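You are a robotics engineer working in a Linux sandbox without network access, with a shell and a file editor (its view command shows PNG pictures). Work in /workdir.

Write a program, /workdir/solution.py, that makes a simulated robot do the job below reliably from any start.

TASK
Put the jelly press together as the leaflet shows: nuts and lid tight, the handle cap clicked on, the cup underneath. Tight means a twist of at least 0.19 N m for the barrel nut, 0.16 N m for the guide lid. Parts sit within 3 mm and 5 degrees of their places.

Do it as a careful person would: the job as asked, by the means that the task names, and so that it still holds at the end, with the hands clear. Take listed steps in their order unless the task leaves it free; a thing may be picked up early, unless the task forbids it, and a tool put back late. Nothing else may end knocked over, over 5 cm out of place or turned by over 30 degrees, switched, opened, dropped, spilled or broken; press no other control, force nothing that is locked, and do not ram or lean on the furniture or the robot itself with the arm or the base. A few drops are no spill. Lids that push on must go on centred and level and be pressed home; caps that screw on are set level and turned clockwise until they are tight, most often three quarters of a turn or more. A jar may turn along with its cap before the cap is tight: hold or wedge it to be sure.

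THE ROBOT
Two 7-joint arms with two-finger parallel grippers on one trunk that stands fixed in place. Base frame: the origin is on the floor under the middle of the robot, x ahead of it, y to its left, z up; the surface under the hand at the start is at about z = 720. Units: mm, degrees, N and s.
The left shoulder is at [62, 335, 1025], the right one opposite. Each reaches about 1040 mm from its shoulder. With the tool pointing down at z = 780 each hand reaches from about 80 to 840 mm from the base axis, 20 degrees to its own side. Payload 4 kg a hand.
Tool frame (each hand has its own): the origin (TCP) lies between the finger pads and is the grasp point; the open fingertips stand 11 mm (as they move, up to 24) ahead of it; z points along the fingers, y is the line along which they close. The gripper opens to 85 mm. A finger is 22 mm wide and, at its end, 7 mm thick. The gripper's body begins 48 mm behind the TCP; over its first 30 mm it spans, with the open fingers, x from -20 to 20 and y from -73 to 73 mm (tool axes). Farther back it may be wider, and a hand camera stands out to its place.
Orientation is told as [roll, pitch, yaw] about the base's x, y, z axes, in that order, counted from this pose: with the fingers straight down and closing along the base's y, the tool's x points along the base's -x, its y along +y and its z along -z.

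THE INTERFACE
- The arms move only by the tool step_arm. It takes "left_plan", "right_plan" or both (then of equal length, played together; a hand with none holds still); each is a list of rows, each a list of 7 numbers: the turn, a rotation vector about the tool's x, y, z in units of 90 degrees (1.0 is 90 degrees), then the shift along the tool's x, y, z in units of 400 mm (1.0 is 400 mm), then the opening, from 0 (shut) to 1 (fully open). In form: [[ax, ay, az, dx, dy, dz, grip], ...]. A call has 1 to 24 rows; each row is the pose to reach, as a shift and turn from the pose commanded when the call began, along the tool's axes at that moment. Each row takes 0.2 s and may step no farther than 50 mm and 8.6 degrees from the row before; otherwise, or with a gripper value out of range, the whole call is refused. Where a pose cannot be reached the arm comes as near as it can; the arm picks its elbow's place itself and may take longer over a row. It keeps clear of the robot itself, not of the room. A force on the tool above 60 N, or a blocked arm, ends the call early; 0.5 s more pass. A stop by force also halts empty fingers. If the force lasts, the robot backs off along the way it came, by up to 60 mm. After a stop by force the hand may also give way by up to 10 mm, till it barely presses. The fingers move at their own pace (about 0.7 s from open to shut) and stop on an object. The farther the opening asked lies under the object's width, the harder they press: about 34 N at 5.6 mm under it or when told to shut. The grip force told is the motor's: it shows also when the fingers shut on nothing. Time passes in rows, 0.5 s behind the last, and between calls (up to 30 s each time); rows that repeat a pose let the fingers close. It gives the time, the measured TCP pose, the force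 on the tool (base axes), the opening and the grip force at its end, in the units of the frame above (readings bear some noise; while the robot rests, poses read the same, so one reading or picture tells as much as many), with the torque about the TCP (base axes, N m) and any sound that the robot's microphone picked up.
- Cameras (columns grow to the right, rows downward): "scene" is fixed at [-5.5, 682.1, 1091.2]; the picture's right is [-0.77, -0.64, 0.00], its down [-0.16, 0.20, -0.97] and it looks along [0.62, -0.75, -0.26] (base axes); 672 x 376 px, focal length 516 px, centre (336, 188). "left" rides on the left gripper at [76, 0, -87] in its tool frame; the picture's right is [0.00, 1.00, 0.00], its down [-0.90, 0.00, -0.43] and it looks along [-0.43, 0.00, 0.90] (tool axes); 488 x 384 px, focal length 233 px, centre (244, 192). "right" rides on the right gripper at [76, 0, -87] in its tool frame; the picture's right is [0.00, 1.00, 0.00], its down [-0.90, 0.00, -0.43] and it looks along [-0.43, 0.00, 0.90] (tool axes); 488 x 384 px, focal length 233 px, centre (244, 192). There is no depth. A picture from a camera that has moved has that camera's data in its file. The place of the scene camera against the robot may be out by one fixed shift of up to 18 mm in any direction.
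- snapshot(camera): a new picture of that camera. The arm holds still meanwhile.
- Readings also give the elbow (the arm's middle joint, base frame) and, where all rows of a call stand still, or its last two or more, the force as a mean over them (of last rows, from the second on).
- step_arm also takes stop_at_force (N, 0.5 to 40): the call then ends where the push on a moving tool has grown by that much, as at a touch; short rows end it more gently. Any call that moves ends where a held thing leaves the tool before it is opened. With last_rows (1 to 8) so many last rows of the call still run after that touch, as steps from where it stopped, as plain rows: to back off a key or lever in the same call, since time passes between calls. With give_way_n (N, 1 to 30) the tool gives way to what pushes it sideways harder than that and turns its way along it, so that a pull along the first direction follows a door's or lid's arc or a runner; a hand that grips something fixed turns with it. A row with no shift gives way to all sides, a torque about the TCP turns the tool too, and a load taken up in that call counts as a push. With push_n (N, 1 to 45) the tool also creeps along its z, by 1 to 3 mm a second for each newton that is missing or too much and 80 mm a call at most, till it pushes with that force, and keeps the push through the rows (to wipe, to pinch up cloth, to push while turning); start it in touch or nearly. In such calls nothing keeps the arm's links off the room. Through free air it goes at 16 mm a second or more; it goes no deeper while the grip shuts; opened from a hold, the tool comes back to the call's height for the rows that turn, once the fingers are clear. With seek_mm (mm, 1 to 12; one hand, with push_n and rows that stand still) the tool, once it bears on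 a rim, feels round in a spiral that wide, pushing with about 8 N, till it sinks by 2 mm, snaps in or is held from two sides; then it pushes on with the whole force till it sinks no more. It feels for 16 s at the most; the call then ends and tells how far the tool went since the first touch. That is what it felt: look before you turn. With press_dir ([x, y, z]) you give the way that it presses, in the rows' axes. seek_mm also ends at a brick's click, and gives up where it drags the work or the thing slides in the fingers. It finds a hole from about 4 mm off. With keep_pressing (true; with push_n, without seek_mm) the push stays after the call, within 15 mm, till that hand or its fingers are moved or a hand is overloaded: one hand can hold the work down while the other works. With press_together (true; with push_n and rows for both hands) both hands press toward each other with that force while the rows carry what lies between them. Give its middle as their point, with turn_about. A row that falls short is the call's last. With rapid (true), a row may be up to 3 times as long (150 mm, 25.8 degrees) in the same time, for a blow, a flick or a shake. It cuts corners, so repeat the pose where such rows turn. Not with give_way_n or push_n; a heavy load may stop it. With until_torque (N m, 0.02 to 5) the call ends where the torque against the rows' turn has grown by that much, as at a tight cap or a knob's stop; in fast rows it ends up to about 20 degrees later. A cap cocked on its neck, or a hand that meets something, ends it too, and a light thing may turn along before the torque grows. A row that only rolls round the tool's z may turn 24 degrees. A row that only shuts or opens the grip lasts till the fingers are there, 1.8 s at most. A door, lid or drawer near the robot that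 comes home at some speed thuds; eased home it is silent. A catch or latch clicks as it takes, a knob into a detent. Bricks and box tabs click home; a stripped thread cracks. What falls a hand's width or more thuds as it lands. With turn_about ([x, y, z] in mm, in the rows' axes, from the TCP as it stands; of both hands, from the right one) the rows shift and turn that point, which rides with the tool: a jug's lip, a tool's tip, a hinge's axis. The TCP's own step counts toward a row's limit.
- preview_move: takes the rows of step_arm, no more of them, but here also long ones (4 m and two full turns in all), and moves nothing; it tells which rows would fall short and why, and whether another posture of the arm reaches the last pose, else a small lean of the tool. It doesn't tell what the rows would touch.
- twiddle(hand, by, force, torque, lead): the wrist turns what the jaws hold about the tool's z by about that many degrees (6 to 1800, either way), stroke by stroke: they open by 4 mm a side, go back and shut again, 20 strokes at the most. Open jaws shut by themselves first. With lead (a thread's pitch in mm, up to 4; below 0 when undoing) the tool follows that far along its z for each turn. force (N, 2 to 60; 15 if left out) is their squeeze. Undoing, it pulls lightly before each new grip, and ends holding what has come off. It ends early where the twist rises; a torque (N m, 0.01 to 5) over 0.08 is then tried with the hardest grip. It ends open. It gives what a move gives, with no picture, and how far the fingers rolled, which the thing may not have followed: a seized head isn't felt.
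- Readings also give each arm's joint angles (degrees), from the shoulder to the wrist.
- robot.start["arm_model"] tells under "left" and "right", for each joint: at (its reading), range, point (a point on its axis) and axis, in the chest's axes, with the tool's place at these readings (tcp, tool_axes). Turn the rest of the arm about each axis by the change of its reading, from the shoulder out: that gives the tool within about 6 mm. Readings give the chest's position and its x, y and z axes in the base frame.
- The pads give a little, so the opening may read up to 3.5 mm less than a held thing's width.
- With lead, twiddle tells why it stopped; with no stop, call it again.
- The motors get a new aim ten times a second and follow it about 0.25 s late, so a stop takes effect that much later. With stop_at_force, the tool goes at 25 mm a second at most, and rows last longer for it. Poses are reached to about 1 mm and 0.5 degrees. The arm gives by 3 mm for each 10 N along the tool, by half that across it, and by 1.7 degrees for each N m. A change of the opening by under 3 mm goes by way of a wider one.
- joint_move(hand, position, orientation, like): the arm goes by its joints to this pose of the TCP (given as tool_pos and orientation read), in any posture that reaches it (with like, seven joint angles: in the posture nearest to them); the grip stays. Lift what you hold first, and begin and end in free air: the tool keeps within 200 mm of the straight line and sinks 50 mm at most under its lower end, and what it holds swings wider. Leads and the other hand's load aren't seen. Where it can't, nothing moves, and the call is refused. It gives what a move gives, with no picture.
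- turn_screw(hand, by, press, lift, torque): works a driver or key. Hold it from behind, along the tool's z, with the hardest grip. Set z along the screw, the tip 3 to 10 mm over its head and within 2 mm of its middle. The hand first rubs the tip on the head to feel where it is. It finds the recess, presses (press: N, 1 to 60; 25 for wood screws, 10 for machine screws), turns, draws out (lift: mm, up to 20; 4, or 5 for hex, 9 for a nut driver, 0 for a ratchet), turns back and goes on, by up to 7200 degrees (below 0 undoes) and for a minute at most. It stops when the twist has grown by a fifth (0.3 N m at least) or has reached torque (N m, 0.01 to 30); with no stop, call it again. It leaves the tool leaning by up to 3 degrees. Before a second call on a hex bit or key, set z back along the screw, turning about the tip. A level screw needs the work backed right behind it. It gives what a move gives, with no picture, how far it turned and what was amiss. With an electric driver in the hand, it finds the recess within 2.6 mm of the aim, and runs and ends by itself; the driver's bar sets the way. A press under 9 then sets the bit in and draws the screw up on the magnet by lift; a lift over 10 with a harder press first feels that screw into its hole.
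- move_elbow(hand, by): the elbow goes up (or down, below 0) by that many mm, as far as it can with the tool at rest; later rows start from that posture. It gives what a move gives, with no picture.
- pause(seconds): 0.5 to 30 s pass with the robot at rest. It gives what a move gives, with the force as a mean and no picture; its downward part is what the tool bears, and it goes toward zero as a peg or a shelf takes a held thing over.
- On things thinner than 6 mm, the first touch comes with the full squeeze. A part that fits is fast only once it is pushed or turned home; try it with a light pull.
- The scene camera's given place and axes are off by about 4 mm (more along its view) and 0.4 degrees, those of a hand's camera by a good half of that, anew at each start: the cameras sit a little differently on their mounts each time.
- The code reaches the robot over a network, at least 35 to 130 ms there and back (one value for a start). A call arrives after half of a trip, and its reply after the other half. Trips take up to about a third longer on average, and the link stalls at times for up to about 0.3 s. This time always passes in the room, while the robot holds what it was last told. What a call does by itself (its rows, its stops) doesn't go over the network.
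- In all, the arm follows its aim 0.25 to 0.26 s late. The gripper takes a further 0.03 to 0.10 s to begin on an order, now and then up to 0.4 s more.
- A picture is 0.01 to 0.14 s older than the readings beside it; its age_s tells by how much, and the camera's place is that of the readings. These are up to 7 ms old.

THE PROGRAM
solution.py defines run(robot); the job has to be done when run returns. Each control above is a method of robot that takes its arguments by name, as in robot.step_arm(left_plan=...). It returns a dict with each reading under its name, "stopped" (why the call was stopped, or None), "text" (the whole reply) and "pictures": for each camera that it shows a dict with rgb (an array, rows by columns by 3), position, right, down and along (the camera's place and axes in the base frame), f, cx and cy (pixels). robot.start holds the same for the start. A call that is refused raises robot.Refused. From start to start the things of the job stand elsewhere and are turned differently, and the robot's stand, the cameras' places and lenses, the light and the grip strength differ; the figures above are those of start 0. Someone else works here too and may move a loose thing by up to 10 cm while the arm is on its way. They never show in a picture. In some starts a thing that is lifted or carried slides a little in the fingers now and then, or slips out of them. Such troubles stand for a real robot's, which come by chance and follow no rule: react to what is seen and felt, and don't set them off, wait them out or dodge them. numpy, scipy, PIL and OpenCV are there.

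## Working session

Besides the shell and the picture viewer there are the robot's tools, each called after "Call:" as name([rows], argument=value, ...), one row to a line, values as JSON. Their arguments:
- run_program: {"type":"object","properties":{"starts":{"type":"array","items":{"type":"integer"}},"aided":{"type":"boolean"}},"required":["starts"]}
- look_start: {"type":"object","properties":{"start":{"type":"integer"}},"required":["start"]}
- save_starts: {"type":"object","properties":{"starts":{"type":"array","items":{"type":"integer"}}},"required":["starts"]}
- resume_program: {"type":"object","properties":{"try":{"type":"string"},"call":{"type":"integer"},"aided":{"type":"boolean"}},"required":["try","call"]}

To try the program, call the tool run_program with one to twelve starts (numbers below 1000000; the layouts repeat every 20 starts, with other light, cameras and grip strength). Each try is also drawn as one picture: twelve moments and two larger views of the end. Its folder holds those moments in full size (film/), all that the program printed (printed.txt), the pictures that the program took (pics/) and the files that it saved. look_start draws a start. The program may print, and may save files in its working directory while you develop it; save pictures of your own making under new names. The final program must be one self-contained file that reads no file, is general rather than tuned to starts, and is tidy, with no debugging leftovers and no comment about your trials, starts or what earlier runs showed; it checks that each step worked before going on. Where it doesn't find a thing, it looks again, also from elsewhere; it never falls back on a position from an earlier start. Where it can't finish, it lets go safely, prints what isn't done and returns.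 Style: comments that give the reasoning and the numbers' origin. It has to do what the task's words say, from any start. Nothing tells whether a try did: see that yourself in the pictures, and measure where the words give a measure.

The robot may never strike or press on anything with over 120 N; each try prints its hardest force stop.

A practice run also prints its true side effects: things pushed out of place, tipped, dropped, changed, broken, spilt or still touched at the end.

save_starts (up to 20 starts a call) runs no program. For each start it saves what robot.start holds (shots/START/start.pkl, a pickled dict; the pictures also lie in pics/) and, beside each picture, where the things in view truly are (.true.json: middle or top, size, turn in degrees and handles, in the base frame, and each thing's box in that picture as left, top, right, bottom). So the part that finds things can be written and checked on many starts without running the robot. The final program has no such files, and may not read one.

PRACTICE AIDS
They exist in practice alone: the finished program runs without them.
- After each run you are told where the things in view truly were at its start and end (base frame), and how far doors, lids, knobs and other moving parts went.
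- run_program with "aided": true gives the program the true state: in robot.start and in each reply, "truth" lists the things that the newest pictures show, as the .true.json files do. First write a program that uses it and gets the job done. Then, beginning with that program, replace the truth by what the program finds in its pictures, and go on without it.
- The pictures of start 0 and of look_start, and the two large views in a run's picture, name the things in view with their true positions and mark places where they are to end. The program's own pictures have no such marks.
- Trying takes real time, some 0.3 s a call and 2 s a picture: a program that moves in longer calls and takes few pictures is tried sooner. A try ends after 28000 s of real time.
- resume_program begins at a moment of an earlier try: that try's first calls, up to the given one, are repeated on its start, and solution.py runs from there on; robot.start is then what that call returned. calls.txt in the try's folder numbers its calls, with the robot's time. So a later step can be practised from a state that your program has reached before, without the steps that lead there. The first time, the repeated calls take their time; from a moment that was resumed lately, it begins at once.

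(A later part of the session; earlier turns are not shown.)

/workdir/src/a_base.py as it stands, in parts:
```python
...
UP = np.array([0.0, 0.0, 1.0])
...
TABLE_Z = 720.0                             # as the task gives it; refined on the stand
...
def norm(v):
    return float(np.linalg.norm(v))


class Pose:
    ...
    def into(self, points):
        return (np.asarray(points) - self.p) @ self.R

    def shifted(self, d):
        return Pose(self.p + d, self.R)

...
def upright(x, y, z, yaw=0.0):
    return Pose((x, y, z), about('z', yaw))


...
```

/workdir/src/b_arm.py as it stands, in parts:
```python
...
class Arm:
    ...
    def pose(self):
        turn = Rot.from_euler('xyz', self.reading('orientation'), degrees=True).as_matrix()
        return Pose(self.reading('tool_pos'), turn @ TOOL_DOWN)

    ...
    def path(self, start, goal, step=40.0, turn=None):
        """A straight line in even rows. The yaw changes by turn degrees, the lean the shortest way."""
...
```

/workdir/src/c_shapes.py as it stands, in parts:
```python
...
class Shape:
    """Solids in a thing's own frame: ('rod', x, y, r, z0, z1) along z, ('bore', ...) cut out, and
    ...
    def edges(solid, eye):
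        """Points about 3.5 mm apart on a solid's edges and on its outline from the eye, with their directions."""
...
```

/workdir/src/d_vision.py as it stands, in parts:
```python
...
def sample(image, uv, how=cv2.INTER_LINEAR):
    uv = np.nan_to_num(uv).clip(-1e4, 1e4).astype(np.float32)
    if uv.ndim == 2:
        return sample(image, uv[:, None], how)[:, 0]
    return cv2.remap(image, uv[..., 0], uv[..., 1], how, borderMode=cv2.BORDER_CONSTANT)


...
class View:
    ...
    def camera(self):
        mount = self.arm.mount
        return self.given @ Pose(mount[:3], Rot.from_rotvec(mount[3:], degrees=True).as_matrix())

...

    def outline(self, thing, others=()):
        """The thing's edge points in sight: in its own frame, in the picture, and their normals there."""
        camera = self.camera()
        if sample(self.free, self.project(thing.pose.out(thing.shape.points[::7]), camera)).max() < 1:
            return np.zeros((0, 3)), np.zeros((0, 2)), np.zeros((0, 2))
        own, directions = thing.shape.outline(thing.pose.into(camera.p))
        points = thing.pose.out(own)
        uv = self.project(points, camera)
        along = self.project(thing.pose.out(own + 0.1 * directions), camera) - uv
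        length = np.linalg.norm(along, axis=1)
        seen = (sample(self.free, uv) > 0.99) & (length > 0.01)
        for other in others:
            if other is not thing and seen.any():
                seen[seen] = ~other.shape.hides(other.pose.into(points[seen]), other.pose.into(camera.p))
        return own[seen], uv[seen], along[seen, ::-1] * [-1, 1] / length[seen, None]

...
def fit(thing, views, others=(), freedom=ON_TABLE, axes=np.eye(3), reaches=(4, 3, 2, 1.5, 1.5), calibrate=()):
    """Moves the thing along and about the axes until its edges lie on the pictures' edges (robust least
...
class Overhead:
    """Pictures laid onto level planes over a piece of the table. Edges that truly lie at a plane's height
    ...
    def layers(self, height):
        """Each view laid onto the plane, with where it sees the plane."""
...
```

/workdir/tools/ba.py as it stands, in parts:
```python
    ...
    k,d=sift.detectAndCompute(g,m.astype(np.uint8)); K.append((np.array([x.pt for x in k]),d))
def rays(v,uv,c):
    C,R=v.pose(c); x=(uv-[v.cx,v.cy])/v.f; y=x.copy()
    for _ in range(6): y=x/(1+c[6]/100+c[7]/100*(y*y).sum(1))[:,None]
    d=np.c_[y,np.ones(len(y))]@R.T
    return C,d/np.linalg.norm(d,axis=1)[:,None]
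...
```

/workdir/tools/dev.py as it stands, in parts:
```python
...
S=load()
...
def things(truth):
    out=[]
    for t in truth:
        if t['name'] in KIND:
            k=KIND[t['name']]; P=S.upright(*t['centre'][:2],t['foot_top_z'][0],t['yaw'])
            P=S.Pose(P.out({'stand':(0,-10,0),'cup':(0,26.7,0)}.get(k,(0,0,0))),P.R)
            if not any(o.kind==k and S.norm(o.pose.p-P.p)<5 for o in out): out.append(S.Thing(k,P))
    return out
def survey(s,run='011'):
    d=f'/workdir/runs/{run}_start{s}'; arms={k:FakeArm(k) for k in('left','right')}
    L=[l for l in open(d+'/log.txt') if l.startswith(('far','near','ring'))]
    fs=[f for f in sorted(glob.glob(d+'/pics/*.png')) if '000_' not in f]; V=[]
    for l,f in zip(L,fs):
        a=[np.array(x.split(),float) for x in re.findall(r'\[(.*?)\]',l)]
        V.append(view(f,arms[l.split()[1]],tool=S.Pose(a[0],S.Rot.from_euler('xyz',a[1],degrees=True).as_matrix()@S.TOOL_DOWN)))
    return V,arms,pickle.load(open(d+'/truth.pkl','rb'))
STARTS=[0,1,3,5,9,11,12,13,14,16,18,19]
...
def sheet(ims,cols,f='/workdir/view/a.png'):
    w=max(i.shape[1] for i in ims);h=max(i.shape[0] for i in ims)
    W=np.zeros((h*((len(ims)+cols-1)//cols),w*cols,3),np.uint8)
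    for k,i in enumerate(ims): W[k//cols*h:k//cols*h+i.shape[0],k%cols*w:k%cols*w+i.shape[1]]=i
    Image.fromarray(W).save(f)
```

View /workdir/view/a.png

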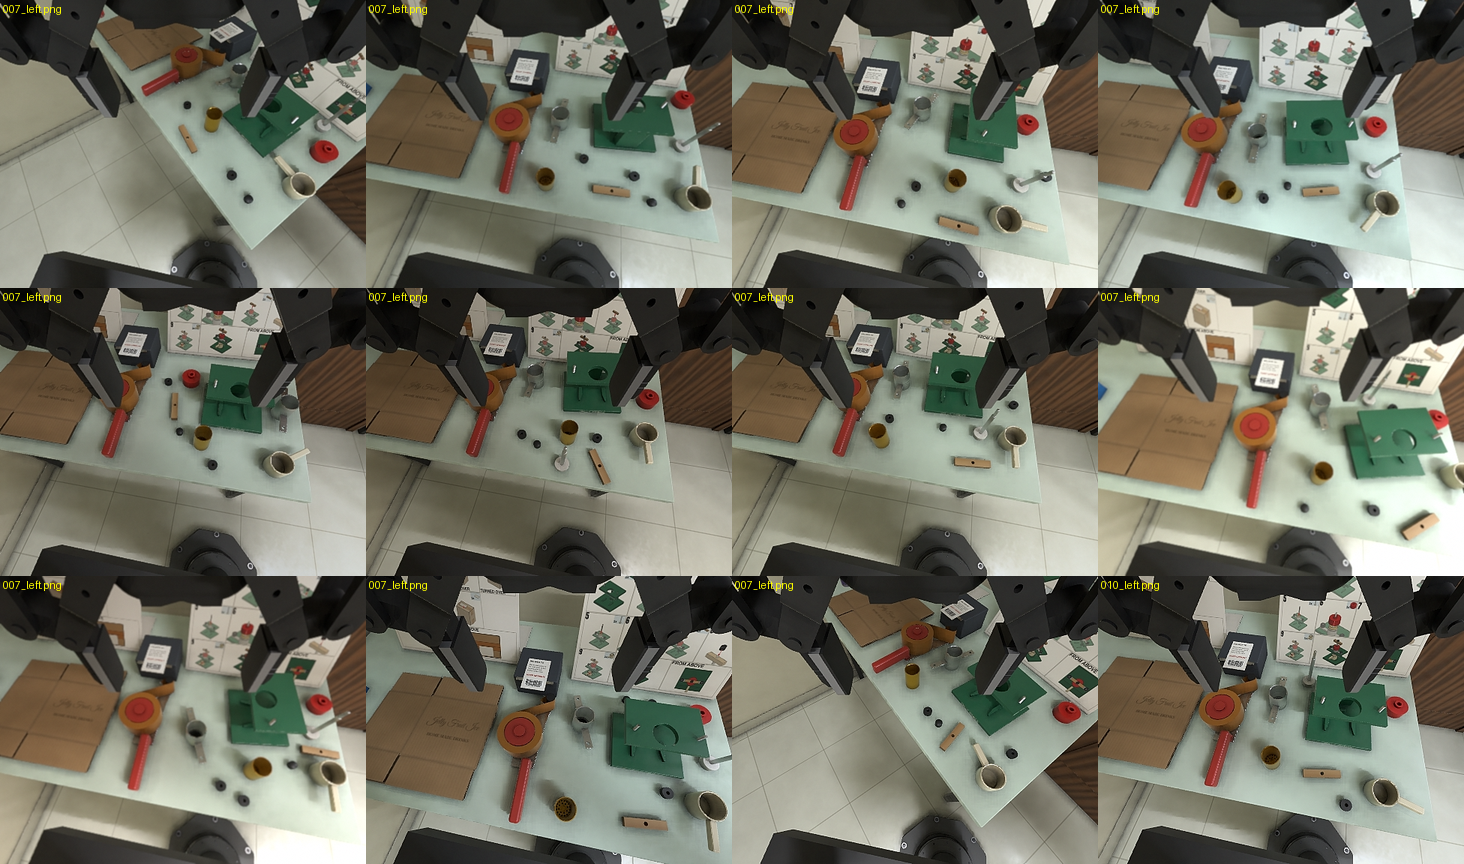

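```bash
cd /workdir && grep -n -B1 twiddle runs/005_start4/calls.txt | cut -c1-200; cat > src/e_room.py <<'E'


# ---------------------------------------------------------------- the room round the work

def feature_points(views):
    """Points on printed and patterned surfaces, from features that two views agree on."""
    sift, described, points = cv2.SIFT_create(contrastThreshold=0.02), [], [np.zeros((0, 3))]
    for view in views:
        keys, words = sift.detectAndCompute(cv2.cvtColor(view.rgb, cv2.COLOR_RGB2GRAY), view.free.astype(np.uint8))
        if len(keys) > 1:
            described.append((view.camera().p, view.rays(np.array([key.pt for key in keys]) - 0.25), words))
    for (a, rays_a, words_a), (b, rays_b, words_b) in itertools.combinations(described, 2):
        pairs = [(m.queryIdx, m.trainIdx) for m, rival in cv2.BFMatcher().knnMatch(words_a, words_b, k=2)
                 if m.distance < 0.8 * rival.distance]
        if pairs:
            u, v = (rays[list(at)] for rays, at in zip((rays_a, rays_b), zip(*pairs)))
            cos = np.minimum((u * v).sum(1), 0.9999)
            s = (u - cos[:, None] * v) @ (b - a) / (1 - cos ** 2)
            t = s * cos - v @ (b - a)
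            p, q = a + s[:, None] * u, b + t[:, None] * v
            sound = (np.linalg.norm(p - q, axis=1) < 2.5) & (cos < math.cos(math.radians(12))) & (s > 80) & (t > 80) & (s < 800)
            points.append((p + q)[sound] / 2)
    return np.vstack(points)


def find_leaflet(views):
    """The leaning plane that most features above the table lie on, as a frame on its foot line (x along
    the foot, y away behind it), with its slope and the features on it; None if there is none."""
    points = feature_points(views)
    points = points[(points[:, 2] > TABLE_Z + 15) & (points[:, 2] < TABLE_Z + 320)]
    on, dice = np.zeros(len(points), bool), np.random.default_rng(0)
    for _ in range(1500 if len(points) > 20 else 0):
        a, b, c = points[dice.choice(len(points), 3, replace=False)]
        normal = np.cross(b - a, c - a)
        if 0.1 * norm(normal) < abs(normal[2]) < 0.8 * norm(normal):
            on = max(on, np.abs((points - a) @ normal) < 2.5 * norm(normal), key=np.sum)
    if on.sum() < 20:
        return None
    points = points[on]
    normal = np.linalg.svd(points - points.mean(0), full_matrices=False)[2][2]
    normal *= np.sign(normal[2])
    slope = norm(normal[:2]) / normal[2]
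    foot = upright(*points.mean(0), math.degrees(math.atan2(normal[0], -normal[1])))
    return foot.shifted((TABLE_Z - foot.p[2]) * (UP + foot.R[:, 1] / slope)), slope, points
E
python3 - <<'E'
import re
p='/workdir/src/d_vision.py'; s=open(p).read()
if 'def rays' not in s:
    s=s.replace('''    def outline(self, thing, others=()):''','''    def rays(self, uv):
        rays = np.c_[(uv - self.centre) / self.f, np.ones(len(uv))] @ self.camera().R.T
        return rays / np.linalg.norm(rays, axis=1)[:, None]

    def outline(self, thing, others=()):''')
    open(p,'w').write(s)
E
cat > /tmp/t.py <<'E'
import sys; sys.path.insert(0,'/workdir/tools')
from dev import *
for s in STARTS:
    V,arms,T=survey(s); th=things(T); st=[t for t in th if t.kind=='stand'][0]
    S.fit(st,V,reaches=(6,4,3,2,1.5),calibrate=list(arms.values()))
    t=time.time(); r=S.find_leaflet(V); dt=time.time()-t
    lf=[t for t in T if t['name']=='leaflet']
    foot,slope,P=r; q=foot.into(P)
    out=f'{s} n={len(P)} yaw {foot.yaw:.1f} lean {np.degrees(np.arctan(1/slope)):.1f} x {q[:,0].min():.0f}..{q[:,0].max():.0f} z..{q[:,2].max():.0f} t={dt:.1f}'
    for l in lf[:1]: out+=f" truth yaw {l['yaw']} centre {foot.into(l['centre']).round()} size {l['size']}"
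    print(out)
E
python3 /tmp/t.py
```

```text
55-55 59.2 s snapshot
56:56 91.0 s twiddle
0 n=413 yaw -89.0 lean 29.9 x -182..184 z..125 t=0.4 truth yaw -89.0 centre [ 13.  99. 133.] size [420.0, 193.0, 265.0]
1 n=486 yaw -135.1 lean 30.5 x -178..178 z..138 t=0.5 truth yaw -135.0 centre [ 19.  99. 133.] size [420.0, 193.0, 265.0]
3 n=1088 yaw -91.1 lean 29.7 x -204..185 z..128 t=0.5 truth yaw -91.0 centre [  3.  99. 133.] size [420.0, 193.0, 265.0]
5 n=971 yaw -92.8 lean 29.6 x -172..208 z..141 t=0.5 truth yaw -93.0 centre [ 24.  97. 133.] size [420.0, 193.0, 265.0]
9 n=1209 yaw -89.9 lean 29.8 x -166..200 z..168 t=0.5 truth yaw -90.0 centre [ 29. 100. 133.] size [420.0, 193.0, 265.0]
11 n=230 yaw -87.4 lean 29.1 x -168..197 z..120 t=0.4 truth yaw -88.0 centre [ 28.  98. 133.] size [420.0, 193.0, 265.0]
12 n=683 yaw -90.2 lean 30.3 x -212..140 z..140 t=0.4 truth yaw -90.0 centre [-16. 101. 133.] size [420.0, 193.0, 265.0]
13 n=773 yaw -92.9 lean 30.0 x -173..200 z..140 t=0.4 truth yaw -93.0 centre [ -6.  99. 133.] size [420.0, 193.0, 265.0]
14 n=368 yaw -90.8 lean 29.7 x -214..165 z..158 t=0.5 truth yaw -91.0 centre [-17. 100. 133.] size [420.0, 193.0, 265.0]
16 n=749 yaw -90.7 lean 29.9 x -191..160 z..140 t=0.5 truth yaw -90.0 centre [  5.  98. 133.] size [420.0, 193.0, 265.0]
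18 n=486 yaw -89.9 lean 30.1 x -173..180 z..135 t=0.4 truth yaw -90.0 centre [ -3. 100. 133.] size [420.0, 193.0, 265.0]
19 n=205 yaw -135.6 lean 30.8 x -246..166 z..121 t=0.5 truth yaw -136.0 centre [-49. 100. 133.] size [420.0, 193.0, 265.0]
```

```bash
cd /workdir && cat >> src/e_room.py <<'E'


class Heights:
    """How high things reach (base z) over each 2 mm cell of the room ahead; 0 where the table is bare."""
    CELL, CORNER = 2.0, np.array([0.0, -600.0])

    def __init__(self, grid=None, things=()):
        self.grid = np.zeros((601, 601), np.float32) if grid is None else grid.copy()
        self.grown = {}
        for thing in things:
            for solid in thing.shape.solids:
                if solid[0] != 'bore':
                    self.cover(thing.pose.out(Shape.edges(solid, None)[0]), solid)

    def cover(self, points, solid):
        if solid[0] == 'box':
            points = np.vstack([points])
        patch = np.zeros_like(self.grid)
        cv2.fillConvexPoly(patch, cv2.convexHull(self.cells(points).round().astype(np.int32)), float(points[:, 2].max()))
        np.maximum(self.grid, patch, out=self.grid)
E
python3 - <<'E'
p='/workdir/src/e_room.py'; s=open(p).read()
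s=s[:s.index('\n\nclass Heights')]
s+='''

class Heights:
    """How high things reach (base z) over each 2 mm cell of the room ahead; 0 where the table is bare."""
    CELL, CORNER, COUNT = 2.0, np.array([0.0, -600.0]), 601

    def __init__(self, room=None, things=()):
        self.grid = np.zeros((self.COUNT, self.COUNT), np.float32) if room is None else room.grid.copy()
        self.grown = {}
        for thing in things:
            for solid in thing.shape.solids:
                points, patch = thing.pose.out(Shape.edges(solid, None)[0]), np.zeros_like(self.grid)
                cv2.fillConvexPoly(patch, cv2.convexHull(self.cells(points).round().astype(np.int32)), points[:, 2].max())
                np.maximum(self.grid, patch, out=self.grid)

    def cells(self, points):
        return (points[..., :2] - self.CORNER) / self.CELL

    def lift_needed(self, poses, body, margin):
        """How far each pose must rise for the body's points to pass everything by the margin."""
        if margin not in self.grown:
            size = 2 * round(margin / self.CELL) + 1
            self.grown[margin] = cv2.dilate(self.grid, cv2.getStructuringElement(cv2.MORPH_ELLIPSE, (size, size)))
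        points = np.array([pose.out(body) for pose in poses])
        return (sample(self.grown[margin], self.cells(points), cv2.INTER_NEAREST) + margin - points[..., 2]).max(1)

    def clearance(self, poses, body):
        """How near the body comes to anything, in steps of 2 mm up to 14."""
        return sum(2.0 * (self.lift_needed(poses, body, margin) <= 0) for margin in range(2, 16, 2))


def map_room(views, known):
    """What stands round the work: the leaflet as a ramp, and the rest by where no view shows bare table.
    Gives two maps: of the leaflet alone, and with the rest, whose height of 80 is a guess."""
    sure, likely = Heights(), Heights()
    half = Heights.CELL * (Heights.COUNT - 1) / 2
    overhead = Overhead(views, TABLE_Z, Heights.CORNER + half, half)
    leaflet = find_leaflet(views)
    if leaflet:
        foot, slope, features = leaflet
        x, y, _ = np.moveaxis(foot.into(np.dstack([overhead.xy, overhead.xy[..., :1]])), -1, 0)
        along = foot.into(features)[:, 0]
        # The sheet's blank border bears no features, so it is taken as 80 wider each way; it is 265 high.
        behind = (y > 0) & (x > along.min() - 80) & (x < along.max() + 80)
        sure.grid[behind] = TABLE_Z + np.minimum(slope * y[behind], 275)
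    taken = cv2.dilate(Heights(things=known).grid, np.ones((13, 13), np.uint8)) > 0
    near = (np.linalg.norm(overhead.xy - known[0].pose.p[:2], axis=2) < 200) & ~taken
    bare = np.zeros(taken.shape, bool)
    for lab, seen in overhead.layers(0):
        if (seen[near] > 0.99).sum() > 2000:
            lab = cv2.blur(lab, (3, 3))
            table = np.median(lab[near & (seen > 0.99)], axis=0)
            light = lab[..., 0] / table[0]        # a shadow takes up to half of the light and leaves the hue
            bare |= (seen > 0.99) & (light > 0.5) & (np.linalg.norm(lab[..., 1:] - light[..., None] * table[1:], axis=2) < 3)
    other = cv2.morphologyEx(np.uint8(~bare & ~taken), cv2.MORPH_OPEN, np.ones((9, 9), np.uint8))
    likely.grid = np.maximum(sure.grid, np.float32(other) * (TABLE_Z + 80))
    return sure, likely
'''
open(p,'w').write(s)
E
cat > /tmp/t.py <<'E'
import sys; sys.path.insert(0,'/workdir/tools')
from dev import *
ims=[]
for s in STARTS:
    V,arms,T=survey(s); th=things(T); st=[t for t in th if t.kind=='stand'][0]
    S.fit(st,V,reaches=(6,4,3,2,1.5),calibrate=list(arms.values()))
    th=[st]+[t for t in th if t is not st]
    t=time.time(); a,b=S.map_room(V,th); print(s,time.time()-t)
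    H=S.Heights(things=th)
    f=lambda g:np.clip((g-690)*1.5,0,255)
    im=np.dstack([f(H.grid)*2,f(b.grid),f(a.grid)]).clip(0,255).astype('u1')[100:560,60:480]
    ims.append(np.ascontiguousarray(im.transpose(1,0,2)[::-1,::-1]))
sheet([cv2.resize(i,None,fx=.75,fy=.75) for i in ims],4)
E
python3 /tmp/t.py
```

```text
0 0.8373212814331055
1 0.7984304428100586
3 0.7647354602813721
5 0.7865955829620361
9 0.8168036937713623
11 0.719806432723999
12 0.7423665523529053
13 0.7593023777008057
14 0.8064181804656982
16 0.9195601940155029
18 0.8015401363372803
19 0.8242695331573486
```

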